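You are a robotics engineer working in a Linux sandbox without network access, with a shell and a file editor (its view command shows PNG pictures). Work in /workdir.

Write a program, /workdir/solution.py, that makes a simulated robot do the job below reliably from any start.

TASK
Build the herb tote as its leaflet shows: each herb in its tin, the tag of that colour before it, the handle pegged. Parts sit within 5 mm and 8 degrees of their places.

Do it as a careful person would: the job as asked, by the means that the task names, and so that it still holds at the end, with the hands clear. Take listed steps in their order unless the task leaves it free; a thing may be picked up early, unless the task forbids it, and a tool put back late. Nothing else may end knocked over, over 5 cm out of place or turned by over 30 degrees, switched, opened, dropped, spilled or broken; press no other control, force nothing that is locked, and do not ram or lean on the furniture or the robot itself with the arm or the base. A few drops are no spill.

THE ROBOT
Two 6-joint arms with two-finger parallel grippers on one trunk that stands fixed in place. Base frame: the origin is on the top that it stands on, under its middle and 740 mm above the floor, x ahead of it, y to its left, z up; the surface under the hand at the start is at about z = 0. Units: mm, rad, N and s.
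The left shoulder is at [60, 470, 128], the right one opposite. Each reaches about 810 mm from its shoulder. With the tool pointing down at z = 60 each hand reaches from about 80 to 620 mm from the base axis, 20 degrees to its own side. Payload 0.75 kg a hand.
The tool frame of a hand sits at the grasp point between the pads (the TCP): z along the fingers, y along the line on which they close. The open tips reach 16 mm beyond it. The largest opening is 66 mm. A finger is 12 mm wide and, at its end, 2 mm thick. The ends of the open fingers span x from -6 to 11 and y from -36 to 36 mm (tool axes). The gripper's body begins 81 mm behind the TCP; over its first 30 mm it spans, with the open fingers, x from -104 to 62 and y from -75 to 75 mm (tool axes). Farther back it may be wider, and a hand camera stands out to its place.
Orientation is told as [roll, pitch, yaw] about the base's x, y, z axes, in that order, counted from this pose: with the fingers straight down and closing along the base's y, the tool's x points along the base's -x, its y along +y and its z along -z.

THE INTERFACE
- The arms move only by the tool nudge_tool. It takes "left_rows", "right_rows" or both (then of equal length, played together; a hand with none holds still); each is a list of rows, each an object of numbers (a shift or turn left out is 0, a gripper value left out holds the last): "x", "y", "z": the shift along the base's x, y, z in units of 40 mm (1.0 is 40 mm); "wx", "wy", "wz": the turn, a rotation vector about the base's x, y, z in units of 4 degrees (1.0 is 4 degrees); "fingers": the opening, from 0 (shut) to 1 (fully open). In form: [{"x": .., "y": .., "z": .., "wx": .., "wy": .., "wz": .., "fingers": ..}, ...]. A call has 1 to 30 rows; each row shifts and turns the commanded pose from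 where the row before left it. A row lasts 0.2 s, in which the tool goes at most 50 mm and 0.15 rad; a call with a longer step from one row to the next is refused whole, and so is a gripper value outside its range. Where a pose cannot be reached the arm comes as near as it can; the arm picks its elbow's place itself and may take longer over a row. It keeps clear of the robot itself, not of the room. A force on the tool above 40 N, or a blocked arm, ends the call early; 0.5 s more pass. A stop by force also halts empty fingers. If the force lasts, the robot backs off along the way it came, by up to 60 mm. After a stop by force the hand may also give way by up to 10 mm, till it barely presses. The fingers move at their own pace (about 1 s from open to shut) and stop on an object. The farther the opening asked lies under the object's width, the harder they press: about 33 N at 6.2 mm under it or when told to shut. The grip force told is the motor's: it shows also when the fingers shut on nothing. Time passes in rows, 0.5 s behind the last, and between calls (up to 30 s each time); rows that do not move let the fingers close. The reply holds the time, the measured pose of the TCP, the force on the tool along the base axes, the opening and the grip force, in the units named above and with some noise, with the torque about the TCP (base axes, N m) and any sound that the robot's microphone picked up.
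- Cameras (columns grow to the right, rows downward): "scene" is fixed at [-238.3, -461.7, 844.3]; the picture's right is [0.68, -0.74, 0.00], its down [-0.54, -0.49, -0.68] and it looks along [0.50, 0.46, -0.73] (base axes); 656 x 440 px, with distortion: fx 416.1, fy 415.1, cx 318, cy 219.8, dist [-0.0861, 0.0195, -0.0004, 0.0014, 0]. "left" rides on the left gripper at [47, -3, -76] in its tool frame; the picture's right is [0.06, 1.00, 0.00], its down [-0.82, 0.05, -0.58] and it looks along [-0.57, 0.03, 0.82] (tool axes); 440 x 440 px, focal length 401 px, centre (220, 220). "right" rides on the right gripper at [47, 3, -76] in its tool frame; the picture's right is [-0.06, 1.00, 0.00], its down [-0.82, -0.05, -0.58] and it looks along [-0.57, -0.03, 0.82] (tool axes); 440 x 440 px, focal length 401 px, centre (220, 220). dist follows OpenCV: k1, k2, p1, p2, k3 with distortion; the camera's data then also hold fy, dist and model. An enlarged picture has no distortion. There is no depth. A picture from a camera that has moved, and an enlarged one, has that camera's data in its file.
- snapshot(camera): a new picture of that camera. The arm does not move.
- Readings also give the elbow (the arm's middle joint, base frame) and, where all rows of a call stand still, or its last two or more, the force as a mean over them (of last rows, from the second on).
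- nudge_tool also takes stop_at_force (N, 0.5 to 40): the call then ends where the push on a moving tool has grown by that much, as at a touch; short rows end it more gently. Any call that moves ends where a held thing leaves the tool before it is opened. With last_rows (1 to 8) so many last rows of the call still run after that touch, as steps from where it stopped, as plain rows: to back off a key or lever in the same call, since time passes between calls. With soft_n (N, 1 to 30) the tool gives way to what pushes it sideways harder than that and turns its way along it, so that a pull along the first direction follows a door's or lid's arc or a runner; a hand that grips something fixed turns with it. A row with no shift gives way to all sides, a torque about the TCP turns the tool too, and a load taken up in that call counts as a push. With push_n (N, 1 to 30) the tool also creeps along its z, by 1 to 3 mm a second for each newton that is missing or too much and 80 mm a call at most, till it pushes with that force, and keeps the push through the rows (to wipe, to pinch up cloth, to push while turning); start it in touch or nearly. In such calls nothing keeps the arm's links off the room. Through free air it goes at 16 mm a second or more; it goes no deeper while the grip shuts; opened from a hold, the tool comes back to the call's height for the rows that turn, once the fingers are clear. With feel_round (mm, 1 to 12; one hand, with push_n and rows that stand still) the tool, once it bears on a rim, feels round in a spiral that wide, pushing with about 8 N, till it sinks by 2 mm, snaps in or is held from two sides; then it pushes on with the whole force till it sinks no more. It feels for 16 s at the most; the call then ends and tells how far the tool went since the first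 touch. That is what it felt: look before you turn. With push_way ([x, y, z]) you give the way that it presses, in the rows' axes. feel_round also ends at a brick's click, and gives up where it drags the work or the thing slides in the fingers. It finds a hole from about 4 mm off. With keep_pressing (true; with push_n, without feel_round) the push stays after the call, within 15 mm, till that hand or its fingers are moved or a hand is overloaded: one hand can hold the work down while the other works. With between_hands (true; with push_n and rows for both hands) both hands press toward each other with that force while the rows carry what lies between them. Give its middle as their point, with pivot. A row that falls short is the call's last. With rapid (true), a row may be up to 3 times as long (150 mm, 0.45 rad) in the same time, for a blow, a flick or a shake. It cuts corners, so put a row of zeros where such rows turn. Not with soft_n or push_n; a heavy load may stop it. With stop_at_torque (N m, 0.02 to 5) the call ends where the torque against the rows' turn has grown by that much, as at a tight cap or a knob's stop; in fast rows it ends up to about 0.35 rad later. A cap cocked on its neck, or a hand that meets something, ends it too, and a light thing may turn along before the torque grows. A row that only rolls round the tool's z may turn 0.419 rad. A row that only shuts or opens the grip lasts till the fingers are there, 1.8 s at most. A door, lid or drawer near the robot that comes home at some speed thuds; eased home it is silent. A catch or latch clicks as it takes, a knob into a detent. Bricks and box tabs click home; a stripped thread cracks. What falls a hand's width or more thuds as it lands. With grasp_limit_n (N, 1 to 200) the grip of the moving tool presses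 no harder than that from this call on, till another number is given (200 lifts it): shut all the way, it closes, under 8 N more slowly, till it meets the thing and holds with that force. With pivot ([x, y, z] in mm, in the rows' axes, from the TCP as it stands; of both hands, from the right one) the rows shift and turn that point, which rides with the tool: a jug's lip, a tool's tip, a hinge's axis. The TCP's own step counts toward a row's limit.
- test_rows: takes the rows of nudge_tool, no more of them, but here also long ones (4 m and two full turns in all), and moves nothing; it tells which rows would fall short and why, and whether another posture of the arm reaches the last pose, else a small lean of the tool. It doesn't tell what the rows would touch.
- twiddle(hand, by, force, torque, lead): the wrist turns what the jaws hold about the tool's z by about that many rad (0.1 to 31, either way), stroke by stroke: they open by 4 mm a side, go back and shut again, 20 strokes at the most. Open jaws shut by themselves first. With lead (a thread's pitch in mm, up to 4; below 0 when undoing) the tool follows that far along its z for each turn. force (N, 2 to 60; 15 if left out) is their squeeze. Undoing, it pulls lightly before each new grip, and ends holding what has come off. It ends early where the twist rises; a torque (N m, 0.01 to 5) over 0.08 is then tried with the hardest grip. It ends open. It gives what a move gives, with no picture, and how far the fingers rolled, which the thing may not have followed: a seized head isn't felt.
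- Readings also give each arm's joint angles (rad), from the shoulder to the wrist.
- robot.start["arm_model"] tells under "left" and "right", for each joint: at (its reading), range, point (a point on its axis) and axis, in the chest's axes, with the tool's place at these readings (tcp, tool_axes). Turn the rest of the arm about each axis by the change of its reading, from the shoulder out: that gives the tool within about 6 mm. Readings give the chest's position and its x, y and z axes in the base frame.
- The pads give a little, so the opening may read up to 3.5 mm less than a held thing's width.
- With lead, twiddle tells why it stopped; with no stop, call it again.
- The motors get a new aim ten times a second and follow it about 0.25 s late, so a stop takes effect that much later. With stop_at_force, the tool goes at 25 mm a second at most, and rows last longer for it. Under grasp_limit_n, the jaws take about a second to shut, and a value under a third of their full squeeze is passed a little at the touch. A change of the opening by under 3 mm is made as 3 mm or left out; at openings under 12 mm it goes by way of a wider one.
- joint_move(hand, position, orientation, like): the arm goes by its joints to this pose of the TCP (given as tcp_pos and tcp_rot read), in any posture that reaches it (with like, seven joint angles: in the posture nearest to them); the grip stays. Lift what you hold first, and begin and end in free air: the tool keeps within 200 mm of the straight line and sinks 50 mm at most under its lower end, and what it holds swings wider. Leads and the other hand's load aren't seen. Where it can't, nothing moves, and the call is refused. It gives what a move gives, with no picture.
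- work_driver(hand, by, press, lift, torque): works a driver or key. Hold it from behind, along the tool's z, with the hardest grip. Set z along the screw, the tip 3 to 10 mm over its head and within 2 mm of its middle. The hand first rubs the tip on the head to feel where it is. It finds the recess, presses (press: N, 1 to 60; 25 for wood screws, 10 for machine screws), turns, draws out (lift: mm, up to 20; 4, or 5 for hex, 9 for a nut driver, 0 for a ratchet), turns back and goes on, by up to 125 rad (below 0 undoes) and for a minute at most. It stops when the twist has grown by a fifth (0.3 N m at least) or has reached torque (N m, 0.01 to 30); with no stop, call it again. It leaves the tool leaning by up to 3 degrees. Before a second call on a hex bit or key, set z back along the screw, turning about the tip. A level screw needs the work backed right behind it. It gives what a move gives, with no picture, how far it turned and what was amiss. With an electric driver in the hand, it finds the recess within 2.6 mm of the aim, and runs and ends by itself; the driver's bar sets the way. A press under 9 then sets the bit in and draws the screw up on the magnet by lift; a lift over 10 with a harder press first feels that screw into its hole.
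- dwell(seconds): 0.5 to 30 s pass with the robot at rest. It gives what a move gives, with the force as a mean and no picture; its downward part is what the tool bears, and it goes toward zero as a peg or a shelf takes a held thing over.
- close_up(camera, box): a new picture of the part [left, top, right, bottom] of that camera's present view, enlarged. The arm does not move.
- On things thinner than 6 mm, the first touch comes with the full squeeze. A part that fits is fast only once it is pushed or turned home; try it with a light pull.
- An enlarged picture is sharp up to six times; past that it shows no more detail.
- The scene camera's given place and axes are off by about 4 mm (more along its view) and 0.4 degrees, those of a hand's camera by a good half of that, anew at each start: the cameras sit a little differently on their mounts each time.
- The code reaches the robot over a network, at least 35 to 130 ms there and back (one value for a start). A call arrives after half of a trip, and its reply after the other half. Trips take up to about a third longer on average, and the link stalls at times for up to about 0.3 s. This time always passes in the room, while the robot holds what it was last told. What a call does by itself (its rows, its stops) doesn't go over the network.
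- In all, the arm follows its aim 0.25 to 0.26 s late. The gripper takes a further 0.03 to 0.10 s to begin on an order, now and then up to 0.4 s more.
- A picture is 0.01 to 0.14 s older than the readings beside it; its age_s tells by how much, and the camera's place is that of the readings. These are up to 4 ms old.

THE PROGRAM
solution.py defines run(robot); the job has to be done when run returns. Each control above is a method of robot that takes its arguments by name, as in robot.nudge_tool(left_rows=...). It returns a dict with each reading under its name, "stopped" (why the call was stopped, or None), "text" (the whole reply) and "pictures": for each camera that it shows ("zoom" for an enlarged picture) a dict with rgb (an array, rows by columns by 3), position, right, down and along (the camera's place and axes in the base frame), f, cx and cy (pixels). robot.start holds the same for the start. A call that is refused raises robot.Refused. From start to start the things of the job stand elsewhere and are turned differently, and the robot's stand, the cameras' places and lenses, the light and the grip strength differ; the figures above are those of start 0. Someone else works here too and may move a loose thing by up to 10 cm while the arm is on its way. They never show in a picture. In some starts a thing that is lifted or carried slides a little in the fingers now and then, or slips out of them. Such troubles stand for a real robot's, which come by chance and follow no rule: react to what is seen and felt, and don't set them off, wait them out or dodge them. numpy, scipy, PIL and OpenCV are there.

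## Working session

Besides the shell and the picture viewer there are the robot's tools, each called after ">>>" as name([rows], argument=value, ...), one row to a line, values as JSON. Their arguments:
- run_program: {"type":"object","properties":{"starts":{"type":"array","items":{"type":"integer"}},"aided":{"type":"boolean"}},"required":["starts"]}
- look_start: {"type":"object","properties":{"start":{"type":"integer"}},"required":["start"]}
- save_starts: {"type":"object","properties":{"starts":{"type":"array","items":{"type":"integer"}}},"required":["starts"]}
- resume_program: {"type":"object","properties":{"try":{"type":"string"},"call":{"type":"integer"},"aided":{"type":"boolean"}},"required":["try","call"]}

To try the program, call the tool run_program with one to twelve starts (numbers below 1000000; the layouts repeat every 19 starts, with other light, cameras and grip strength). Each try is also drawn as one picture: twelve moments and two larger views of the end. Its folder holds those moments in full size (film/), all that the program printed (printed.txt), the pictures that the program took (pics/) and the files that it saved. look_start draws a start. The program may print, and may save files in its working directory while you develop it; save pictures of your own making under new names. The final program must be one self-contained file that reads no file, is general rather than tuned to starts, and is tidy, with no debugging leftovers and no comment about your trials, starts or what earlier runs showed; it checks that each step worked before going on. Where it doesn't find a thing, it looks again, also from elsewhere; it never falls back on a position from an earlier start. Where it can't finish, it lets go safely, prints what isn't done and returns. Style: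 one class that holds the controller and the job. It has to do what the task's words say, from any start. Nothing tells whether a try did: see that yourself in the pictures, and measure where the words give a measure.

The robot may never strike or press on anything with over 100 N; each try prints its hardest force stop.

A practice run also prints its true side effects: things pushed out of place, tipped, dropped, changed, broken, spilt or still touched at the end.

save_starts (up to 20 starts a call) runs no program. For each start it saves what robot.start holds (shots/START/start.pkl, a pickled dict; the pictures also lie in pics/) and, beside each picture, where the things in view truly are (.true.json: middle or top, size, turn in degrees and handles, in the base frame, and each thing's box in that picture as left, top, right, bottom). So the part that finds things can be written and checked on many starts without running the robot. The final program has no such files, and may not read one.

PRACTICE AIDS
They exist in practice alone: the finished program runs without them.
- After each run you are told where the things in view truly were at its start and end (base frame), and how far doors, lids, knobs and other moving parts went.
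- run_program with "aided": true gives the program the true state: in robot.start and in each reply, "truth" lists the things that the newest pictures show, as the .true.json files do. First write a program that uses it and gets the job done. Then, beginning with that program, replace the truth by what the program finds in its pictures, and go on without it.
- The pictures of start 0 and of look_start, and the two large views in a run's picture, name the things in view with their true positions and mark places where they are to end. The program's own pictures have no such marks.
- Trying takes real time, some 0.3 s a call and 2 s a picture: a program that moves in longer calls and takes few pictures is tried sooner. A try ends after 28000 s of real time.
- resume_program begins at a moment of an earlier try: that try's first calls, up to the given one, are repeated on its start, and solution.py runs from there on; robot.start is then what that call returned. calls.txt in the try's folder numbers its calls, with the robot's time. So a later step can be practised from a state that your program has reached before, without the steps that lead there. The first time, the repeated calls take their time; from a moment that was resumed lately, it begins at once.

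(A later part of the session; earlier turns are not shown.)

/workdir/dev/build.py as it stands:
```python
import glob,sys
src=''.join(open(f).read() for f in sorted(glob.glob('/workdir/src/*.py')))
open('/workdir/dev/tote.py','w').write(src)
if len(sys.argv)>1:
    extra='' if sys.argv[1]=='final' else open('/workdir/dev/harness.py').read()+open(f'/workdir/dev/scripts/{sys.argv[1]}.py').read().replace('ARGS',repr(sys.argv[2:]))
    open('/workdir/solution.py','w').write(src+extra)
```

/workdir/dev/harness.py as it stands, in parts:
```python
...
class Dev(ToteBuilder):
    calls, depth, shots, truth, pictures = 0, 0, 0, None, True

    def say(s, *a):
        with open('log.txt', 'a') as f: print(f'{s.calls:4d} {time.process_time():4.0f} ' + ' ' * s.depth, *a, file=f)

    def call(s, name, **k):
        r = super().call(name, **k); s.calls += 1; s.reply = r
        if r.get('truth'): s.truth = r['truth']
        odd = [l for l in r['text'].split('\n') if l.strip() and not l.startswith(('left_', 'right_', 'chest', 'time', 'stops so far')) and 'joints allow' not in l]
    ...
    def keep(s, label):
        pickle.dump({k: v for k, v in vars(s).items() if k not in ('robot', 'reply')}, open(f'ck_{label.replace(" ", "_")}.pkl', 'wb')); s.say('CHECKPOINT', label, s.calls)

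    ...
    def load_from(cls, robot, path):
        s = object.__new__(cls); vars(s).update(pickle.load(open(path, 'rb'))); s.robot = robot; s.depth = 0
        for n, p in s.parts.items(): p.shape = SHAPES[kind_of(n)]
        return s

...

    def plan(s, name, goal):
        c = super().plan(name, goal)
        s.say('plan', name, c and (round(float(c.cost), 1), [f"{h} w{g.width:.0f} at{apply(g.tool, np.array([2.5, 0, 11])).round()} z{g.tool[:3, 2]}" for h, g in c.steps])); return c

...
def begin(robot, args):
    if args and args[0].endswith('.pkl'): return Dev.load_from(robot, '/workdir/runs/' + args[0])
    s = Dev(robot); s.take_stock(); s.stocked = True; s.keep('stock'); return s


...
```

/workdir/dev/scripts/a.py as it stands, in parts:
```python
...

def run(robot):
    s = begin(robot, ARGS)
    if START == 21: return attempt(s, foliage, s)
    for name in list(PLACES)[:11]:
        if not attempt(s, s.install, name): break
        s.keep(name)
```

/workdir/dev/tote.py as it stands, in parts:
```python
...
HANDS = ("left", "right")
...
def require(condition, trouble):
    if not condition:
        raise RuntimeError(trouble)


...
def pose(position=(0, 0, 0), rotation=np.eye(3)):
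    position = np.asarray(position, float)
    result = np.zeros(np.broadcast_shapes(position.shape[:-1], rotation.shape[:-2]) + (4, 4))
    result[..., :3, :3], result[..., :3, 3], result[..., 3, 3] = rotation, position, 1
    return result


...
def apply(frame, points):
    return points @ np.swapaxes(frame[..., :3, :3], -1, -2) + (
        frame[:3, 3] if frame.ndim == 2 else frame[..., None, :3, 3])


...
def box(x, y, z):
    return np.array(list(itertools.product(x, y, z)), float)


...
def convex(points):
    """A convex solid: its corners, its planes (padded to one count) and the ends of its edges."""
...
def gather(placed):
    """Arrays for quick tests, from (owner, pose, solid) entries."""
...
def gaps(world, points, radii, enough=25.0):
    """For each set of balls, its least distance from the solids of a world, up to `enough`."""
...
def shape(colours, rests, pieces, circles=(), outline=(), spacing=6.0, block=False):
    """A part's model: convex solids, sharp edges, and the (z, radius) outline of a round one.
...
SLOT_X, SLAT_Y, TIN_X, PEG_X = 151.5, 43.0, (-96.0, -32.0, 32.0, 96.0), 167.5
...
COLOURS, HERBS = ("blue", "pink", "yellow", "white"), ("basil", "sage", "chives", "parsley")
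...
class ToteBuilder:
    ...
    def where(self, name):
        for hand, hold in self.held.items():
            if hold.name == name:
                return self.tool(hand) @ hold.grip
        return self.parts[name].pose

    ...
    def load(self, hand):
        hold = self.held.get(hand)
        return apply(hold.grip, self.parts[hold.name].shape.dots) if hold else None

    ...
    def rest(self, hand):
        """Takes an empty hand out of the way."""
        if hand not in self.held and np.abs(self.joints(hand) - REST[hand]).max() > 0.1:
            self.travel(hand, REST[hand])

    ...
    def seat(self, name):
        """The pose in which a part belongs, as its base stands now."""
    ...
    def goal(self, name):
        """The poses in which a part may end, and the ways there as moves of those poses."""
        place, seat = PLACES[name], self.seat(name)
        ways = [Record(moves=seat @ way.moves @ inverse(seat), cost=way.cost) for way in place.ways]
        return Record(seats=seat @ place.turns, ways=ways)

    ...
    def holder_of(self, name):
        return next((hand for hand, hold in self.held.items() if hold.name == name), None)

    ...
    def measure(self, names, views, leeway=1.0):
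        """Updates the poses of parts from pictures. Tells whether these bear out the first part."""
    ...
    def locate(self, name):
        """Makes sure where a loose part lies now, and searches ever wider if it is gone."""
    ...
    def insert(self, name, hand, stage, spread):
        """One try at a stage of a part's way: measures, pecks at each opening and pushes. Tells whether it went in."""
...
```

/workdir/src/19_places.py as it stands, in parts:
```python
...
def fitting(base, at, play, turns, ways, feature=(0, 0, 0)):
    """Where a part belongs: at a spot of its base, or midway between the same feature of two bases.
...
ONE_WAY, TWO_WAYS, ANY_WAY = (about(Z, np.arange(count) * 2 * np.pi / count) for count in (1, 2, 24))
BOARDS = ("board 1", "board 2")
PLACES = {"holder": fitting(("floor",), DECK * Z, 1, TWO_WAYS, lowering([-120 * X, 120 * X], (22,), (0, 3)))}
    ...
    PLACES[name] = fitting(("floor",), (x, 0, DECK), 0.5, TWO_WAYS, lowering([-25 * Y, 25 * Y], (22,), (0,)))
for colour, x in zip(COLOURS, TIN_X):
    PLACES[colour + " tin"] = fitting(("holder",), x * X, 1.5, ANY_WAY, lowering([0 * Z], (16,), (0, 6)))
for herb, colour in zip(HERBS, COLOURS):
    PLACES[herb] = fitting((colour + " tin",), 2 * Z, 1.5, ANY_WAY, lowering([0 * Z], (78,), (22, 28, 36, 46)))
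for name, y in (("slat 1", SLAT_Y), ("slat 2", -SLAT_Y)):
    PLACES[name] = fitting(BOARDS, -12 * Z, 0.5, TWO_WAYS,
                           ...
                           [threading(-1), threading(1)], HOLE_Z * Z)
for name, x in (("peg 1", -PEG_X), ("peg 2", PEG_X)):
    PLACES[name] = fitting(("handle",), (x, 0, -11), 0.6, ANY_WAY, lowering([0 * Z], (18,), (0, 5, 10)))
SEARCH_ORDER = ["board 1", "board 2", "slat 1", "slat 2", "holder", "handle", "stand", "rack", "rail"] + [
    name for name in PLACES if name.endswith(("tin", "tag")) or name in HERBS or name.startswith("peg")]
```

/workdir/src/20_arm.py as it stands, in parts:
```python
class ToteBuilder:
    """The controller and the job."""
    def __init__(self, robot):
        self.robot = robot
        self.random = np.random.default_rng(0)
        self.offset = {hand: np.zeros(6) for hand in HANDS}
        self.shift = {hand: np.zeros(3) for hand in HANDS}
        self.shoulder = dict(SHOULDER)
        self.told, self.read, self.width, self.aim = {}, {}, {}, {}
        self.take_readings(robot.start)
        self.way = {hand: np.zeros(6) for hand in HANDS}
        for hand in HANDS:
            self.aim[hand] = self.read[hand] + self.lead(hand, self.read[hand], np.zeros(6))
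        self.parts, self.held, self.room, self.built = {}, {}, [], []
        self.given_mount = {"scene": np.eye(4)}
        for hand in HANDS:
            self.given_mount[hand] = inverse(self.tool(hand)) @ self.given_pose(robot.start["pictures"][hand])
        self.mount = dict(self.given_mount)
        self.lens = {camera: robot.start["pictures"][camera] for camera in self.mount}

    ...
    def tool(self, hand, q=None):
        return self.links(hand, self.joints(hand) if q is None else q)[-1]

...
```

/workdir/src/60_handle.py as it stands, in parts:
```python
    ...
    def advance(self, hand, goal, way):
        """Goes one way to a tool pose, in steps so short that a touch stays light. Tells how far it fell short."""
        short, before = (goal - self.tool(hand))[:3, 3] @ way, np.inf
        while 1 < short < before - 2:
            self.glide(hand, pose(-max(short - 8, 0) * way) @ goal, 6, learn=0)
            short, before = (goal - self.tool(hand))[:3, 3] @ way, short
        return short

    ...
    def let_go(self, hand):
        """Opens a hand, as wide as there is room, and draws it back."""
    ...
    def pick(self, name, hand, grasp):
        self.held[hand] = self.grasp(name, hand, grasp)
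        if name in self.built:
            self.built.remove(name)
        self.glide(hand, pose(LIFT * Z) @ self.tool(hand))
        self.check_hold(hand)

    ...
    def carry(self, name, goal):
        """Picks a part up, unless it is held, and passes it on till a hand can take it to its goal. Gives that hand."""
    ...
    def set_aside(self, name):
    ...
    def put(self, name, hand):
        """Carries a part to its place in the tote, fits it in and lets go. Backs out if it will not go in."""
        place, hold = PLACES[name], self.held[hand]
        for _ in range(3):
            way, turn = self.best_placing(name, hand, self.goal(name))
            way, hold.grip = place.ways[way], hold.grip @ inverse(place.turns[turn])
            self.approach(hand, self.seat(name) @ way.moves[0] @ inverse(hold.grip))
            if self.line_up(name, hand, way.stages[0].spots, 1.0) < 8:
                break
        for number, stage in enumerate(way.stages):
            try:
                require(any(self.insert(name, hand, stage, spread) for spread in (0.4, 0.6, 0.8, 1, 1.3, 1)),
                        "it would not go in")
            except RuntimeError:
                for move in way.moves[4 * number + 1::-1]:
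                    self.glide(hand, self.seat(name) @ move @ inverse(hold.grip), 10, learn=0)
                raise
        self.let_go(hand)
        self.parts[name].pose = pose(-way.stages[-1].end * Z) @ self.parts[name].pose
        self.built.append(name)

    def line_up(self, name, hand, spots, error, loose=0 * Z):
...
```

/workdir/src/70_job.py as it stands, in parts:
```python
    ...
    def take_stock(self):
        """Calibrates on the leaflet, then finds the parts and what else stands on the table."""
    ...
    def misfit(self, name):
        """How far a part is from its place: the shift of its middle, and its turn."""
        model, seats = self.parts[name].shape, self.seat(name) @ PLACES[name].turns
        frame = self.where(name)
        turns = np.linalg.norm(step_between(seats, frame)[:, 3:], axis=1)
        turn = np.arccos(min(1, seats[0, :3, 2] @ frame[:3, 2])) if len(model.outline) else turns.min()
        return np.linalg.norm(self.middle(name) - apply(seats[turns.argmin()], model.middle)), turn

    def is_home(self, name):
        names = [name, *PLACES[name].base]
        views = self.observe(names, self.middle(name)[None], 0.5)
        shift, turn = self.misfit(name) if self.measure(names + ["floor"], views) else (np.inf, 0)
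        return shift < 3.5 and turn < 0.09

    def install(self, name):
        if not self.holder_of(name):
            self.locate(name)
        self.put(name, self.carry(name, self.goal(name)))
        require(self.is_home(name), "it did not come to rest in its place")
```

```bash
cd /workdir; python3 - <<'EOF'
p='/workdir/src/70_job.py'
t=open(p).read()
t=t[:t.index("    def install(")]+'''    def in_the_way(self, name):
        """The loose tags and pegs that lie on a part or where it belongs."""
        corners = self.parts[name].shape.corners
        outline = convex(box(*np.c_[corners.min(0), corners.max(0)]))
        world = gather([(None, frame, outline) for frame in (self.where(name), self.seat(name))])
        return [other for other in TAGS + PEGS if other in self.parts and other not in self.built + [name]
                and gaps(world, apply(self.where(other), self.parts[other].shape.dots), 0) < 1]

    def clear_away(self, name):
        self.locate(name)
        self.set_aside(name)

    def install(self, name):
        """One try at getting a part into its place, from wherever it is."""
        if not self.holder_of(name):
            self.locate(name)
            for other in self.in_the_way(name) if name not in TAGS + PEGS else ():
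                self.attempt(self.clear_away, other)
                self.empty_hands()
        if self.holder_of(name) or not self.fits(name):
            self.put(name, self.carry(name, self.goal(name)))
        self.built.append(name)
        if not self.is_home(name):
            self.built.remove(name)
            require(False, "it did not come to rest in its place")

    def attempt(self, action, name):
        """Tells whether an action on a part went through, and notes the trouble if not."""
        try:
            action(name)
            return True
        except (RuntimeError, self.robot.Refused) as trouble:
            self.troubles[name] = str(trouble)
            return False

    def empty_hands(self):
        """Sets down what the hands hold: on a free patch or, failing that, right where they are."""
        for hand in HANDS:
            if hand in self.held and not self.attempt(self.set_aside, self.held[hand].name):
                for holder in list(self.held):
                    self.advance(holder, pose(-400 * Z) @ self.tool(holder), -Z)
                    self.let_go(holder)

    def do_step(self, names):
        """Installs the parts of one step of the leaflet, giving each several turns. Tells whether all are in."""
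        for name in names * 5:
            if name not in self.built:
                if not self.attempt(self.install, name) and self.holder_of(name):
                    self.attempt(self.install, name)
                self.empty_hands()
        return all(name in self.built for name in names)

    def build(self):
        self.take_stock()
        for names in STEPS:
            if not self.do_step(names):
                break
        for hand in HANDS:
            self.rest(hand)
        for name in PLACES:
            if name not in self.built:
                print(f"Not in its place: {name} ({self.troubles.get(name, 'an earlier step is not done')}).")


def run(robot):
    ToteBuilder(robot).build()
'''
t=t.replace('''        shift, turn = self.misfit(name) if self.measure(names + ["floor"], views) else (np.inf, 0)
        return shift < 3.5 and turn < 0.09
''','''        return self.measure(names + ["floor"], views) and self.fits(name)
''').replace('''    def is_home(''','''    def fits(self, name):
        shift, turn = self.misfit(name)
        return shift < 3.8 and turn < 0.1

    def is_home(''')
open(p,'w').write(t)
def sub(p,a,b,n=1):
    t=open(p).read(); assert t.count(a)>=1,(p,a); open(p,'w').write(t.replace(a,b))
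sub('src/60_handle.py',"        self.built.append(name)\n","")
sub('src/60_handle.py',"""        if name in self.built:
            self.built.remove(name)
""","")
sub('src/20_arm.py',"self.parts, self.held, self.room, self.built = {}, {}, [], []","self.parts, self.held, self.troubles, self.room, self.built = {}, {}, {}, [], []")
p='src/19_places.py'
sub(p,'''BOARDS = ("board 1", "board 2")''','''BOARDS, SLATS, PEGS = ((kind + " 1", kind + " 2") for kind in ("board", "slat", "peg"))
TINS, TAGS = (tuple(colour + kind for colour in COLOURS) for kind in (" tin", " tag"))
STEPS = (("holder",), BOARDS, TINS, HERBS, SLATS, TAGS, ("handle",), PEGS)''')
sub(p,'''for colour, x in zip(COLOURS, TIN_X):
    PLACES[colour + " tin"]''','''for name, x in zip(TINS, TIN_X):
    PLACES[name]''')
sub(p,'''for herb, colour in zip(HERBS, COLOURS):
    PLACES[herb] = fitting((colour + " tin",)''','''for name, tin in zip(HERBS, TINS):
    PLACES[name] = fitting((tin,)''')
sub(p,'''(("slat 1", SLAT_Y), ("slat 2", -SLAT_Y))''','zip(SLATS, (SLAT_Y, -SLAT_Y))')
sub(p,'''for colour, x in zip(COLOURS, TIN_X):
    PLACES[colour + " tag"]''','''for name, x in zip(TAGS, TIN_X):
    PLACES[name]''')
sub(p,'''(("peg 1", -PEG_X), ("peg 2", PEG_X))''','zip(PEGS, (-PEG_X, PEG_X))')
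t=open(p).read(); t=t[:t.index('SEARCH_ORDER')]+'SEARCH_ORDER = BOARDS + SLATS + ("holder", "handle", "stand", "rack", "rail") + TINS + HERBS + TAGS + PEGS\n'; open(p,'w').write(t)
p='dev/harness.py'
t=open(p).read()
t=t.replace("    def plan(s","""    def attempt(s, action, name):
        ok = super().attempt(action, name)
        if not ok:
            s.say('TROUBLE', name, s.troubles[name]); s.trouble_count = getattr(s, 'trouble_count', 0) + 1
            if s.trouble_count < 7: print(s.calls, name, s.troubles[name])
            if s.trouble_count >= s.patience: raise SystemError('patience')
        elif action == s.install: s.keep(name)
        return ok

    def plan(s""").replace("pictures = 0, 0, 0, None, True","pictures, patience = 0, 0, 0, None, True, 8")
t=t.replace("s.robot = robot; s.depth = 0","s.robot = robot; s.depth = s.trouble_count = 0")
open(p,'w').write(t)
open('dev/scripts/b.py','w').write('''

def run(robot):
    args = ARGS
    try:
        s = begin(robot, args)
        for names in STEPS:
            if not s.do_step(names) or names[0] in args: break
        for hand in HANDS: s.rest(hand)
        print('left:', [n for n in PLACES if n not in s.built][:3], s.calls)
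    except SystemError: print('gave up', s.calls)
    except Exception: print(traceback.format_exc()[-500:])
''')
EOF
python3 dev/build.py b; python3 -c "import solution"
```

```text
(no output)
```

>>> run_program(starts=[22,27,31,36])

```text
start 22: the program ran to its end; ended at 1088 s after 523 calls; force stops 0; side effects: none; picture: runs/019_start22/film.png
truly, at the start (base frame, mm): pine tote floor middle [233.0, 4.0, 18.0], turned 65.0 degrees; four-hole tin holder middle [248.0, 367.0, 8.0], turned 89.0 degrees; green end board middle [468.0, 402.0, 115.0], turned -92.0 degrees; pine slat middle [404.0, 3.0, 22.0], turned -92.0 degrees; pink herb tag middle [300.0, 200.0, 8.0], turned -175.0 degrees; green end board middle [466.0, 337.0, 115.0], turned -92.0 degrees; pine slat middle [444.0, 2.0, 22.0], turned -92.0 degrees; chive plug middle [538.0, -368.0, 74.0], turned 31.0 degrees; basil plug middle [192.0, -357.0, 63.0], turned 90.0 degrees; blue herb tin middle [385.0, -231.0, 40.0], turned 151.0 degrees; tote handle middle [484.0, 1.0, 26.0], turned -92.0 degrees; blue herb tag middle [165.0, 291.0, 9.0], turned -10.0 degrees; red wooden peg middle [679.0, 323.0, 20.0], turned -57.0 degrees; purple sage plug middle [520.0, -273.0, 66.0], turned -87.0 degrees; red wooden peg middle [668.0, 260.0, 20.0], turned 108.0 degrees; yellow herb tin middle [315.0, -497.0, 40.0], turned -106.0 degrees
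truly, at the end (base frame, mm): pine tote floor middle [233.0, 4.0, 18.0], turned 65.0 degrees; four-hole tin holder middle [110.0, 144.0, 27.0], turned 1.0 degrees; green end board middle [468.0, 402.0, 115.0], turned -92.0 degrees; pine slat middle [404.0, 3.0, 22.0], turned -92.0 degrees; pink herb tag middle [300.0, 200.0, 8.0], turned -175.0 degrees; green end board middle [466.0, 337.0, 115.0], turned -92.0 degrees; pine slat middle [444.0, 2.0, 22.0], turned -92.0 degrees; chive plug middle [538.0, -368.0, 74.0], turned 31.0 degrees; basil plug middle [192.0, -357.0, 63.0], turned 90.0 degrees; blue herb tin middle [385.0, -231.0, 40.0], turned 151.0 degrees; tote handle middle [484.0, 1.0, 26.0], turned -92.0 degrees; blue herb tag middle [165.0, 291.0, 9.0], turned -10.0 degrees; red wooden peg middle [679.0, 323.0, 20.0], turned -57.0 degrees; purple sage plug middle [520.0, -273.0, 66.0], turned -87.0 degrees; red wooden peg middle [668.0, 260.0, 20.0], turned 108.0 degrees; yellow herb tin middle [315.0, -497.0, 40.0], turned -106.0 degrees
186 holder it was lost from sight
202 holder it was lost from sight
312 holder it was not found
384 holder it was not found
454 holder it was not found
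523 holder it was not found
left: ['holder', 'board 1', 'board 2'] 523

start 27: the program ran to its end; ended at 2544 s after 1221 calls; force stops 0; side effects: ht tag3 on the floor; picture: runs/019_start27/film.png
truly, at the start (base frame, mm): pine tote floor middle [195.0, 14.0, 18.0], turned 122.0 degrees; four-hole tin holder middle [256.0, 340.0, 8.0], turned -91.0 degrees; green end board middle [469.0, 410.0, 115.0], turned -90.0 degrees; pine slat middle [364.0, -5.0, 22.0], turned -88.0 degrees; pink herb tag middle [584.0, 386.0, 9.0], turned -3.0 degrees; green end board middle [469.0, 345.0, 115.0], turned -90.0 degrees; pine slat middle [404.0, -4.0, 22.0], turned -88.0 degrees; chive plug middle [417.0, -391.0, 74.0], turned 101.0 degrees; basil plug middle [314.0, -507.0, 63.0], turned -39.0 degrees; blue herb tin middle [139.0, -316.0, 40.0], turned -23.0 degrees; tote handle middle [444.0, -2.0, 26.0], turned -88.0 degrees; blue herb tag middle [379.0, 504.0, 9.0], turned 75.0 degrees; red wooden peg middle [577.0, 239.0, 20.0], turned -52.0 degrees; purple sage plug middle [570.0, -305.0, 66.0], turned -160.0 degrees; red wooden peg middle [174.0, 248.0, 20.0], turned -63.0 degrees; yellow herb tin middle [257.0, -331.0, 40.0], turned -39.0 degrees
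truly, at the end (base frame, mm): pine tote floor middle [195.0, 14.0, 18.0], turned 122.0 degrees; four-hole tin holder middle [194.0, 13.0, 22.0], turned 122.0 degrees; green end board middle [275.0, -115.0, 124.0], turned -58.0 degrees; pine slat middle [364.0, -5.0, 22.0], turned -88.0 degrees; pink herb tag middle [584.0, 386.0, 9.0], turned -3.0 degrees; green end board middle [115.0, 142.0, 124.0], turned 122.0 degrees; pine slat middle [404.0, -4.0, 22.0], turned -88.0 degrees; chive plug middle [210.0, -15.0, 92.0], turned -168.0 degrees; tote handle middle [444.0, -2.0, 26.0], turned -88.0 degrees; blue herb tag middle [379.0, 504.0, 9.0], turned 75.0 degrees; red wooden peg middle [577.0, 239.0, 20.0], turned -52.0 degrees; purple sage plug middle [176.0, 41.0, 84.0], turned -94.0 degrees; yellow herb tin middle [211.0, -14.0, 54.0], turned 81.0 degrees; pink herb tin middle [176.0, 40.0, 54.0], turned -89.0 degrees; yellow herb tag middle [144.0, 320.0, 9.0], turned 34.0 degrees; white herb tin middle [246.0, -69.0, 54.0], turned -39.0 degrees
680 basil it did not come to rest in its place
739 sage it did not come to rest in its place
793 chives it did not come to rest in its place
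851 parsley it did not come to rest in its place
949 basil it was not found
1036 sage it was not found
gave up 1221

start 31: the program ran to its end; ended at 2399 s after 1166 calls; force stops 0; side effects: none; picture: runs/019_start31/film.png
truly, at the start (base frame, mm): pine tote floor middle [206.0, 26.0, 18.0], turned 124.0 degrees; four-hole tin holder middle [109.0, 280.0, 8.0], turned -170.0 degrees; green end board middle [462.0, 397.0, 115.0], turned -89.0 degrees; pine slat middle [390.0, -11.0, 22.0], turned -89.0 degrees; pink herb tag middle [223.0, 420.0, 9.0], turned -10.0 degrees; green end board middle [464.0, 332.0, 115.0], turned -89.0 degrees; pine slat middle [430.0, -11.0, 22.0], turned -89.0 degrees; chive plug middle [478.0, -333.0, 74.0], turned -168.0 degrees; basil plug middle [376.0, -328.0, 63.0], turned -57.0 degrees; blue herb tin middle [288.0, -331.0, 40.0], turned 86.0 degrees; tote handle middle [470.0, -10.0, 26.0], turned -89.0 degrees; blue herb tag middle [430.0, 481.0, 9.0], turned 119.0 degrees; red wooden peg middle [274.0, 482.0, 20.0], turned -131.0 degrees; purple sage plug middle [414.0, -238.0, 66.0], turned -100.0 degrees; red wooden peg middle [578.0, 263.0, 20.0], turned -9.0 degrees; yellow herb tin middle [310.0, -226.0, 40.0], turned 100.0 degrees
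truly, at the end (base frame, mm): pine tote floor middle [205.0, 27.0, 18.0], turned 124.0 degrees; four-hole tin holder middle [205.0, 26.0, 22.0], turned 124.0 degrees; green end board middle [290.0, -99.0, 124.0], turned -56.0 degrees; pine slat middle [390.0, -11.0, 22.0], turned -89.0 degrees; pink herb tag middle [223.0, 420.0, 9.0], turned -10.0 degrees; green end board middle [119.0, 152.0, 124.0], turned 124.0 degrees; pine slat middle [430.0, -11.0, 22.0], turned -89.0 degrees; chive plug middle [224.0, -1.0, 92.0], turned -86.0 degrees; basil plug middle [149.0, 107.0, 81.0], turned 59.0 degrees; blue herb tin middle [149.0, 106.0, 54.0], turned -90.0 degrees; tote handle middle [470.0, -10.0, 26.0], turned -89.0 degrees; blue herb tag middle [430.0, 481.0, 9.0], turned 119.0 degrees; red wooden peg middle [274.0, 482.0, 20.0], turned -131.0 degrees; purple sage plug middle [188.0, 54.0, 84.0], turned -23.0 degrees; red wooden peg middle [578.0, 263.0, 20.0], turned -9.0 degrees; yellow herb tin middle [224.0, 0.0, 54.0], turned -165.0 degrees
586 basil it did not come to rest in its place
657 sage it did not come to rest in its place
735 chives it did not come to rest in its place
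796 parsley it did not come to rest in its place
892 basil no way to hold it was found
983 sage it was not found
gave up 1166

start 36: the program ran to its end; ended at 2305 s after 1108 calls; force stops 0; side effects: none; picture: runs/019_start36/film.png
truly, at the start (base frame, mm): pine tote floor middle [297.0, 15.0, 18.0], turned -93.0 degrees; four-hole tin holder middle [272.0, 338.0, 8.0], turned -88.0 degrees; green end board middle [469.0, 410.0, 115.0], turned -90.0 degrees; pine slat middle [404.0, -9.0, 22.0], turned -90.0 degrees; pink herb tag middle [585.0, 348.0, 9.0], turned -30.0 degrees; green end board middle [469.0, 345.0, 115.0], turned -90.0 degrees; pine slat middle [444.0, -9.0, 22.0], turned -90.0 degrees; chive plug middle [120.0, -218.0, 74.0], turned 29.0 degrees; basil plug middle [301.0, -416.0, 63.0], turned -115.0 degrees; blue herb tin middle [379.0, -382.0, 40.0], turned 5.0 degrees; tote handle middle [484.0, -9.0, 26.0], turned -90.0 degrees; blue herb tag middle [165.0, 158.0, 9.0], turned 73.0 degrees; red wooden peg middle [437.0, 205.0, 20.0], turned -117.0 degrees; red wooden peg middle [354.0, 500.0, 20.0], turned -25.0 degrees; yellow herb tin middle [136.0, -315.0, 40.0], turned 39.0 degrees; pink herb tin middle [462.0, -341.0, 40.0], turned 89.0 degrees
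truly, at the end (base frame, mm): pine tote floor middle [297.0, 15.0, 18.0], turned -93.0 degrees; four-hole tin holder middle [296.0, 16.0, 22.0], turned 86.0 degrees; green end board middle [288.0, -136.0, 124.0], turned -93.0 degrees; pine slat middle [404.0, -9.0, 22.0], turned -90.0 degrees; pink herb tag middle [585.0, 348.0, 9.0], turned -30.0 degrees; green end board middle [306.0, 167.0, 124.0], turned -94.0 degrees; pine slat middle [444.0, -9.0, 22.0], turned -90.0 degrees; chive plug middle [295.0, -14.0, 92.0], turned 56.0 degrees; basil plug middle [302.0, 113.0, 81.0], turned 28.0 degrees; blue herb tin middle [303.0, 111.0, 54.0], turned -90.0 degrees; tote handle middle [484.0, -9.0, 26.0], turned -90.0 degrees; blue herb tag middle [165.0, 158.0, 9.0], turned 73.0 degrees; red wooden peg middle [437.0, 205.0, 20.0], turned -117.0 degrees; purple sage plug middle [299.0, 46.0, 84.0], turned -125.0 degrees; red wooden peg middle [354.0, 500.0, 20.0], turned -25.0 degrees; yellow herb tin middle [295.0, -15.0, 54.0], turned -99.0 degrees
614 basil it did not come to rest in its place
675 sage it did not come to rest in its place
736 chives it did not come to rest in its place
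808 parsley it did not come to rest in its place
827 basil no way to hold it was found
923 sage no way to hold it was found
gave up 1108
```

```bash
cd /workdir; sed -n '/> locate basil/,/> locate sage/p' runs/019_start31/log.txt | head -60 | cut -c1-230; echo; sed -n '/> locate holder/,/> set_aside/p' runs/019_start22/log.txt | head -40 | cut -c1-230
```

```text
 528   71  > locate basil
 535   71   fit#50 srrr [basil s0.82 n168 d[-1.   0.9 -0.3  0.1  0.2 -0. ]]
 535   71  misfit basil = 490.55 0.02
 535   72  plan basil (2.0, ['right w44 at[ 0. -0. 66.] z[ 0.5 -0.1 -0.9]'])
 535   72  > pick basil right 
 540   72   settle right = 1.31
 541   72   fit#51 r [basil s0.73 n11 d[ 0.2 -0.   0.  -0.  -0.1 -0. ]]
 542   72   settle right = 0.97
 543   72   fit#52 r [basil s0.46 n9 d[ 0.2  0.   0.   0.  -0.1 -0. ]]
 544   72   settle right = 0.82
 545   72   fit#53 r [basil s0.00 n0 d[0. 0. 0. 0. 0. 0.]]
 548   72   settle right = 0.25
 551   72   advance short 0.3 err [ 0.5 -0.9  0.8  0.1 -0.2 -0. ] F [0.3 0.9 3.3] w 66.0
 552   72   settle right = 0.68
 553   72   fingers right 0.0 -> 42.5 10.8
 554   72  > put basil right
 562   73    fit#54 srl [basil s0.79 n71 d[-1.5  1.4 -1.7 -0.7  0.5  0.1]] [blue tin s0.72 n113 d[-0.1 -0.7  0.7  0.7  0.4  0. ]] [floor s0.78 n78 d[ 0.3 -0.4 -0.1 -0.   0.  -0. ]]
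 562   73   line_up basil = 5.14
 562   73   > insert basil right  0.40
 563   73    settle right = 1.19
 566   73     fit#55 slr [basil s0.79 n72 d[ 0.3  0.3  0.1  0.1 -0.1 -0.1]] [blue tin s0.72 n112 d[-0.3 -0.1 -0.5 -0.1  0.2  0. ]] [floor s0.72 n102 d[-0.4 -0.7  0.3  0.   0.  -0. ]]
 566   73    line_up basil = 0.38
 567   73    settle right = 0.72
 568   73    peck [ -0.4  -1.2 -10.4] F [ 0.1 -1.3  0. ]
 568   73    advance short -7.3 err [ 0.3  1.1 -7.3 -0.8  0.4  0. ] F [ 0.1 -1.3  0. ] w 42.5
 573   73    advance short -0.2 err [-0.8  0.6 -0.2  0.   0.1  0.2] F [0.7 0.8 1.9] w 42.5
 576   73    fit#56 slr [basil s0.77 n5 d[ 0.2 -0.7  0.   0.2  0.1  0. ]] [blue tin s0.71 n86 d[-0.1 -0.2  0.2 -0.3  0.4  0. ]] [floor s0.72 n138 d[ 0.1 -0.   0.   0.   0.  -0.1]]
 576   73    advance short -1.2 err [-1.5  0.5 -1.2  0.2 -0.3  0.3] F 0 w 42.5
 576   73   < insert True
 576   73   > let_go right
 579   73  > is_home basil
 586   74   fit#57 slr [basil s0.00 n0 d[0. 0. 0. 0. 0. 0.]] [blue tin s0.74 n141 d[-0.2 -0.3  0.9 -0.6  0.1  0. ]] [floor s0.75 n232 d[0.4 0.1 0.8 0.  0.  0.2]]
 586   74  < is_home False
 586   74  TROUBLE basil it did not come to rest in its place
 586   74  > locate sage
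 796   88  > locate basil
 797   88   fit#83 s [basil s0.00 n0 d[0. 0. 0. 0. 0. 0.]]
 813   91   find basil = False
 892   99   find basil = True
 892   99  misfit basil = 314.95 1.57
 892  100  plan basil None
 892  100  TROUBLE basil no way to hold it was found
 892  100  > locate sage

 130   46  > locate holder
 133   47   fit#1 sl [holder s0.80 n505 d[-0.2  0.2 -0.1  0.  -0.1  0. ]]
 133   47  misfit holder = 363.61 0.41
 133   47  plan holder (6.9, ['left w9 at[0. 0. 9.] z[ 0. -0. -1.]'])
 133   47  > pick holder left 
 134   47   fingers left 24.8 -> 25.4 0.0
 136   47   settle left = 0.73
 137   47   fit#2 l [holder s0.76 n52 d[ 0.  -0.2  0.4  0.1  0.1 -0.1]]
 138   47   settle left = 1.04
 139   47   fit#3 l [holder s0.78 n37 d[-0.2  0.3 -0.1 -0.   0.1  0.1]]
 140   47   settle left = 0.54
 143   47   advance short 1.0 err [ 0.9 -0.1  1.  -0.3 -0.4 -0.1] F [-1.8  1.2  0.5] w 25.4
 145   47   settle left = 0.85
 146   47   fingers left 0.0 -> 7.3 33.7
 147   47  > put holder left
 153   48    fit#4 slr [holder s0.70 n468 d[-1.   1.1 -0.3  0.1 -0.2  0.1]] [floor s0.73 n623 d[ 0.3 -0.1 -0.4  0.3 -0.2 -0. ]]
 153   48   line_up holder = 0.96
 153   48   > insert holder left  0.40
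 154   48    settle left = 1.17
 159   49     fit#5 slrr [holder s0.70 n635 d[ 0.5 -0.6 -4.8 -0.6 -1.3 -0.1]] [floor s0.73 n947 d[-0.4  0.6  0.3  0.1 -0.   0.1]]
 159   49    line_up holder = 6.29
 160   49    settle left = 0.76
 165   49     fit#6 slrr [holder s0.68 n593 d[ 0.   0.6 -1.2  0.2  0.  -0.1]] [floor s0.75 n847 d[ 0.3  0.2 -0.1 -0.  -0.  -0. ]]
 165   49    line_up holder = 1.67
 169   49    settle left = 0.38
 170   49    peck [ 0.2  0.8 -5. ] [-0.3  1.1 -7.7] F [-1.   4.   3.6]
 170   49    advance short -3.4 err [-0.2 -0.2 -3.4  0.5 -0.4 -0.1] F [-1.   4.   3.6] w 7.3
 172   49    advance short 8.2 err [-0.1 -0.9  8.2 -0.2 -0.1  0. ] F [-1.6  3.2 17.9] w 7.3
 175   50    fit#7 slr [holder s0.48 n347 d[ 1.7 -0.8 -2.4  1.   1.3  0. ]] [floor s0.71 n726 d[-0.2  0.5  0.2  0.  -0.1 -0.1]]
 176   50    advance short 6.5 err [ 1.6 -2.5  6.5 -0.3 -0.4  0.1] F [ 4.  -8.5  1.8] w 7.3
 176   50   < insert False
 176   50   > insert holder left  0.60
 177   50    settle left = 1.20
 184   50     fit#8 slrrr [holder s0.41 n735 d[-0.2 -0.2 -4.   0.7  0.3  0. ]] [floor s0.74 n1210 d[ 0.6 -0.4  0.1  0.   0.1  0.1]]
 184   51     fit#9 slrrr [holder s0.42 n735 d[-0.6  0.2 -4.1  1.3  1.3 -0.2]] [floor s0.74 n1215 d[ 0.7 -0.5 -0.1  0.   0.2  0.1]]
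 186   51  TROUBLE holder it was lost from sight
 186   51  plan holder (0.3, ['left w9 at[ 0. -0. 17.] z[ 0.  0. -1.]'])
 186   51  > put holder left
 194   52    fit#10 slr [holder s0.41 n467 d[-1.  -0.9 -1.3 -0.2  0.2  0.2]] [floor s0.78 n678 d[-0.1  0.9 -0.3  0.  -0.1 -0.1]]
 194   52    fit#11 slr [holder s0.45 n472 d[-1.1  0.2 -7.7  0.8  3.   0.1]] [floor s0.78 n676 d[-0.2  0.4 -1.  -0.1 -0.2 -0.1]]
```

View /workdir/runs/019_start27/film.png

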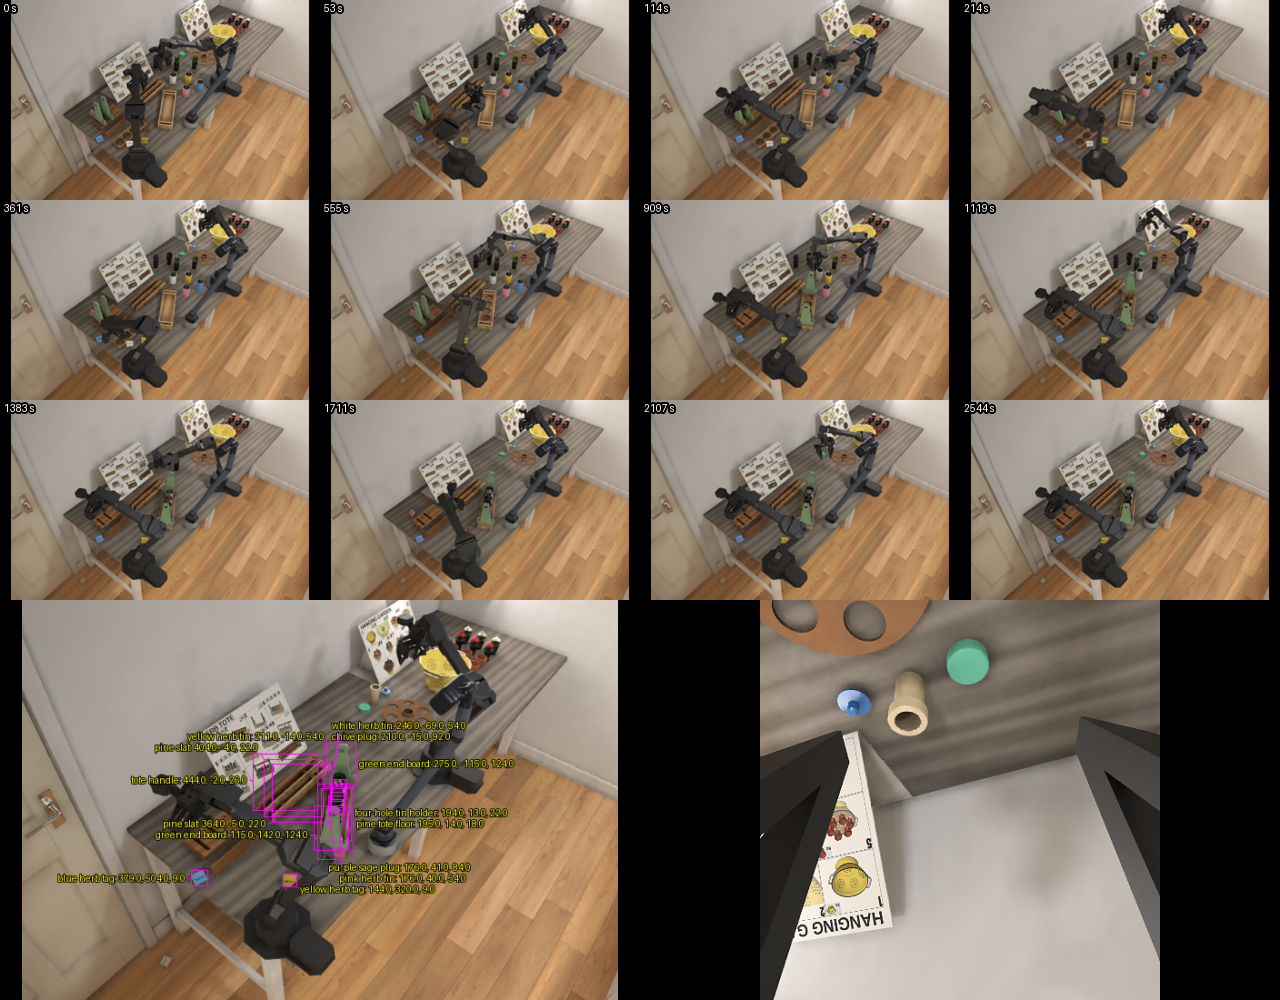

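```bash
cd /workdir; sed -n '/> locate holder/,/> locate board 2/p' runs/019_start27/log.txt | grep -v settle | cut -c1-200 | head -70; ls runs/019_start27/film; python3 - <<'EOF'
import pickle,sys
sys.path.insert(0,'/workdir/dev')
from tote import *
d=pickle.load(open('/workdir/runs/019_start27/ck_stock.pkl','rb'))
for k,p in d['parts'].items():
    if 'tag' in k or k in('holder','rail'): print(k,apply(p.pose,p.shape.middle).round(),p.pose[:3,1].round(2))
EOF
```

```text
 130   47  > locate holder
 134   47   fit#1 sl [holder s0.78 n407 d[-0.   1.   0.4 -0.1  0.  -0.1]]
 134   47  > locate white tag
 146   49   find white tag = True
 146   49  > set_aside white tag
 146   50   plan white tag (3.5, ['left w44 at[ 0. -2. 12.] z[ 0. -0. -1.]'])
 146   50   > pick white tag left 
 147   50    fingers left 60.0 -> 59.8 0.1
 151   50    fit#2 l [white tag s0.83 n85 d[-0.1 -0.3 -0.4  0.   0.7  0.1]]
 153   50    fit#3 l [white tag s0.83 n90 d[ 0.1 -0.  -0.5  0.2 -0.4 -0. ]]
 157   50    advance short 0.2 err [ 0.4 -0.6 -0.2  0.   0.2  0.1] F [2.4 0.  2.6] w 59.8
 158   50    fingers left 0.0 -> 42.8 24.0
 168   50   advance short -0.3 err [ 1.1 -0.1 -0.3  0.1 -0.2 -0.1] F [ 2.3 -0.4  2.1] w 42.8
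 168   50   > let_go left
 170   50    !! nudge_tool None heard: thud
 170   50    fingers left 60.0 -> 59.8 0.0
 171   50  misfit holder = 333.02 0.57
 171   51  plan holder (5.3, ['left w9 at[0. 0. 9.] z[ 0. -0. -1.]'])
 171   51  > pick holder left 
 172   51   fingers left 24.8 -> 25.2 0.0
 176   51   fit#4 l [holder s0.79 n51 d[ 1.1 -1.   0.9 -0.   0.1  0. ]]
 178   51   fit#5 l [holder s0.79 n34 d[ 0.1  0.3  0.1 -0.1  0.   0.1]]
 183   51   advance short -0.5 err [-0.1 -0.  -0.5 -0.   0.3  0.1] F [ 0.8 -1.   2.3] w 25.2
 184   51   fingers left 0.0 -> 7.5 24.4
 185   51  > put holder left
 192   52    fit#6 slr [holder s0.64 n417 d[ 1.1 -0.4 -0.1 -0.5  1.2 -0.1]] [floor s0.74 n587 d[-1.5  0.1 -0.   0.2  0.  -0. ]]
 192   52   line_up holder = 3.17
 192   52   > insert holder left  0.40
 199   52     fit#7 slrr [holder s0.68 n554 d[ 0.6 -0.8  1.7 -0.2 -0.1  0. ]] [floor s0.70 n781 d[ 0.7 -0.   0.1 -0.  -0.1  0. ]]
 199   52    line_up holder = 0.80
 210   53    peck [-0.5 -0.5 -4.7] [-0.7 -0.6 -3.6] F [-0.5  0.9  4.4]
 210   53    advance short -1.1 err [ 0.   0.1 -1.1 -0.3  0.  -0. ] F [-0.5  0.9  4.4] w 7.5
 212   53    advance short 10.0 err [ 0.2 -1.1 10.  -0.7 -0.1  0.1] F [-0.7 -0.3 15.3] w 7.5
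 215   53    fit#8 slr [holder s0.52 n298 d[ 0.1  0.6 -1.6 -0.8 -2.  -0.2]] [floor s0.74 n539 d[ 1.5  0.1  0.8  0.  -0.  -0. ]]
 216   53    advance short 7.5 err [-1.2 -0.8  7.5 -0.3 -0.6 -0.4] F [-3.   9.9  8.2] w 7.5
 216   53   < insert False
 216   53   > insert holder left  0.60
 223   54     fit#9 slrr [holder s0.45 n512 d[ 0.9  1.1 -0.6  2.3  0.1  0.1]] [floor s0.73 n718 d[ 0.7 -0.5 -0.1 -0.  -0.1 -0. ]]
 223   54    line_up holder = 4.38
 227   54    peck [-0.9  2.1 -6.3] [ -1.5   1.8 -10.6] F [-0.6  1.6  0.8]
 227   54    advance short -5.4 err [ 0.3 -0.2 -5.4  0.8  0.7 -0.2] F [-0.6  1.6  0.8] w 7.5
 229   54    advance short 1.0 err [ 0.4 -0.6  1.  -0.1 -0.1 -0. ] F [-0.9  1.1  8.7] w 7.5
 232   54    fit#10 slr [holder s0.68 n288 d[ 0.5 -0.7  1.9 -0.8 -0.8  0. ]] [floor s0.81 n509 d[-1.   0.2 -0.5  0.  -0.1  0. ]]
 233   54    advance short 1.4 err [ 1.7 -1.4  1.4 -0.1 -0.3 -0. ] F [-0.7  5.9  2.6] w 7.5
 233   54   < insert True
 233   54   > let_go left
 235   54    fingers left 14.8 -> 14.3 0.1
 236   54  > is_home holder
 244   55   fit#11 slrll [holder s0.77 n578 d[-1.4 -1.2 -1.1  0.4  0.2  0.2]] [floor s0.81 n1124 d[-0.5 -0.4 -0.5  0.2  0.1 -0. ]]
 244   55   misfit holder = 1.20 0.01
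 244   55  < is_home True
 244   55  CHECKPOINT holder 244
 244   55  > locate board 1
 248   55   fit#12 sl [board 1 s0.53 n252 d[ 0.5  0.7 -1.  -0.5 -0.1  0. ]]
 248   55  misfit board 1 = 410.49 0.56
 248   55  plan board 1 (1.0, ['left w12 at[  0.  -4. 160.] z[ 0.  -0.6 -0.8]'])
 248   55  > pick board 1 left 
 249   55   fingers left 28.0 -> 27.5 0.0
 255   55   fit#13 l [board 1 s0.79 n32 d[ 0.3 -1.6  2.6  0.4  0.1  0.1]]
 258   56   fit#14 l [board 1 s0.85 n32 d[-0.2 -0.1  0.8 -0.  -0.   0. ]]
 264   56   advance short 0.9 err [ 0.5 -0.4  1.6  0.1 -0.2 -0.3] F [-4.1  2.4  0.1] w 27.5
 267   56   fingers left 0.0 -> 11.2 24.4
 268   56  > put board 1 left
 274   56    fit#15 slr [board 1 s0.59 n443 d[ 2.2  0.1 -0.5 -0.8  0.4  0.2]] [floor s0.80 n424 d[-0.1 -0.1 -0.9 -0.1 -0.1 -0. ]]
 274   56   line_up board 1 = 1.57
 274   56   > insert board 1 left  0.40
 285   57     fit#16 slrrrr [board 1 s0.54 n971 d[ 1.   0.  -0.5  0.1  0.2 -0.5]] [floor s0.75 n794 d[ 0.6  1.3 -1.3 -0.1  0.   0. ]]
 285   57    line_up board 1 = 1.90
 296   57    peck [-0.3  0.1 -5.5] [-0.5  0.4 -5.9] F [ 0.8 -0.4  0.1]
 296   57    advance short -2.7 err [ 2.7 -1.6 -2.7  0.5  0.9  0.4] F [ 0.8 -0.4  0.1] w 11.2
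00_0s.png
01_53s.png
02_114s.png
03_214s.png
04_361s.png
05_555s.png
06_909s.png
07_1119s.png
08_1383s.png
09_1711s.png
10_2107s.png
11_2544s.png
holder [256. 335.   8.] [-1.    0.01  0.  ]
rail [363. 331.  18.] [-1.   -0.   -0.01]
blue tag [380. 500.  10.] [ 0.63 -0.18 -0.75]
pink tag [585. 379.  10.] [-0.02 -0.61 -0.79]
yellow tag [144. 315.  10.] [ 0.35 -0.5  -0.79]
white tag [201. 397.  15.] [ 0.62 -0.55 -0.56]
```

```bash
cd /workdir; python3 - <<'EOF'
import cv2,numpy as np
ims=[cv2.imread(f) for f in ('runs/019_start27/dbg/008.jpg','runs/019_start22/dbg/007.jpg','runs/019_start22/dbg/008.jpg')]
w=1500; ims=[np.pad(i[:,:w],((0,0),(0,max(0,w-i.shape[1])),(0,0))) for i in ims]
cv2.imwrite('view/a.png',np.vstack(ims))
EOF
```

```text
(no output)
```

View /workdir/view/a.png

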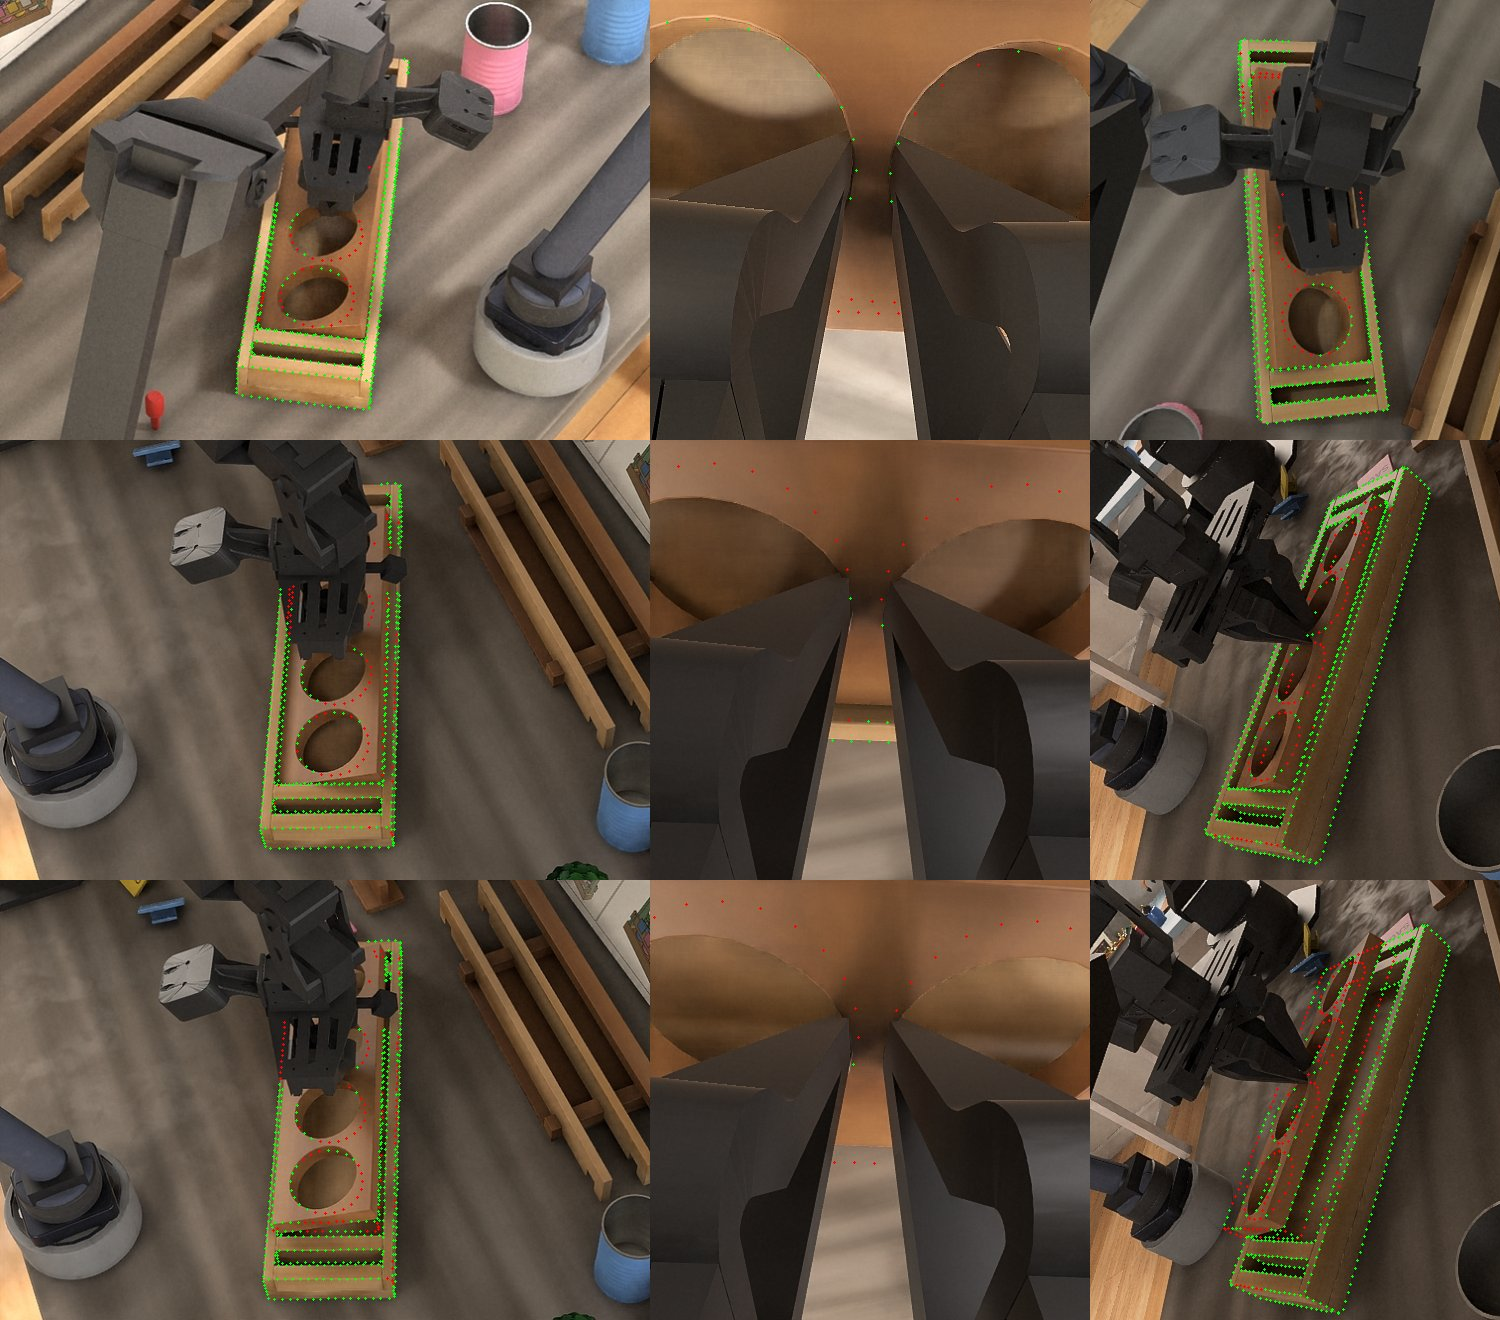

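```bash
cd /workdir; sed -n '/> set_aside/,/> locate holder/p' runs/019_start22/log.txt | head -20 | cut -c1-200; ls runs/019_start22/film; python3 - <<'EOF'
import cv2,glob,numpy as np
f=sorted(glob.glob('runs/019_start22/film/*.png')); im=cv2.imread(f[-1]); print(im.shape); cv2.imwrite('view/a.png',cv2.resize(im[100:380,150:500],None,fx=2,fy=2))
EOF
```

```text
 202   53  > set_aside holder
 202   53   plan holder (2.2, ['left w9 at[ 0. -0. 25.] z[ 0.   0.1 -1. ]'])
 212   53   advance short 5.0 err [ 1.7 -0.3  5.  -0.3 -0.4  0.5] F [-0.8  4.9 20.5] w 7.8
 212   53   > let_go left
 214   53    fingers left 24.8 -> 24.6 0.1
 215   53  > locate holder
00_0s.png
01_37s.png
02_81s.png
03_119s.png
04_154s.png
05_233s.png
06_306s.png
07_463s.png
08_581s.png
09_728s.png
10_1000s.png
11_1088s.png
(400, 640, 3)
```

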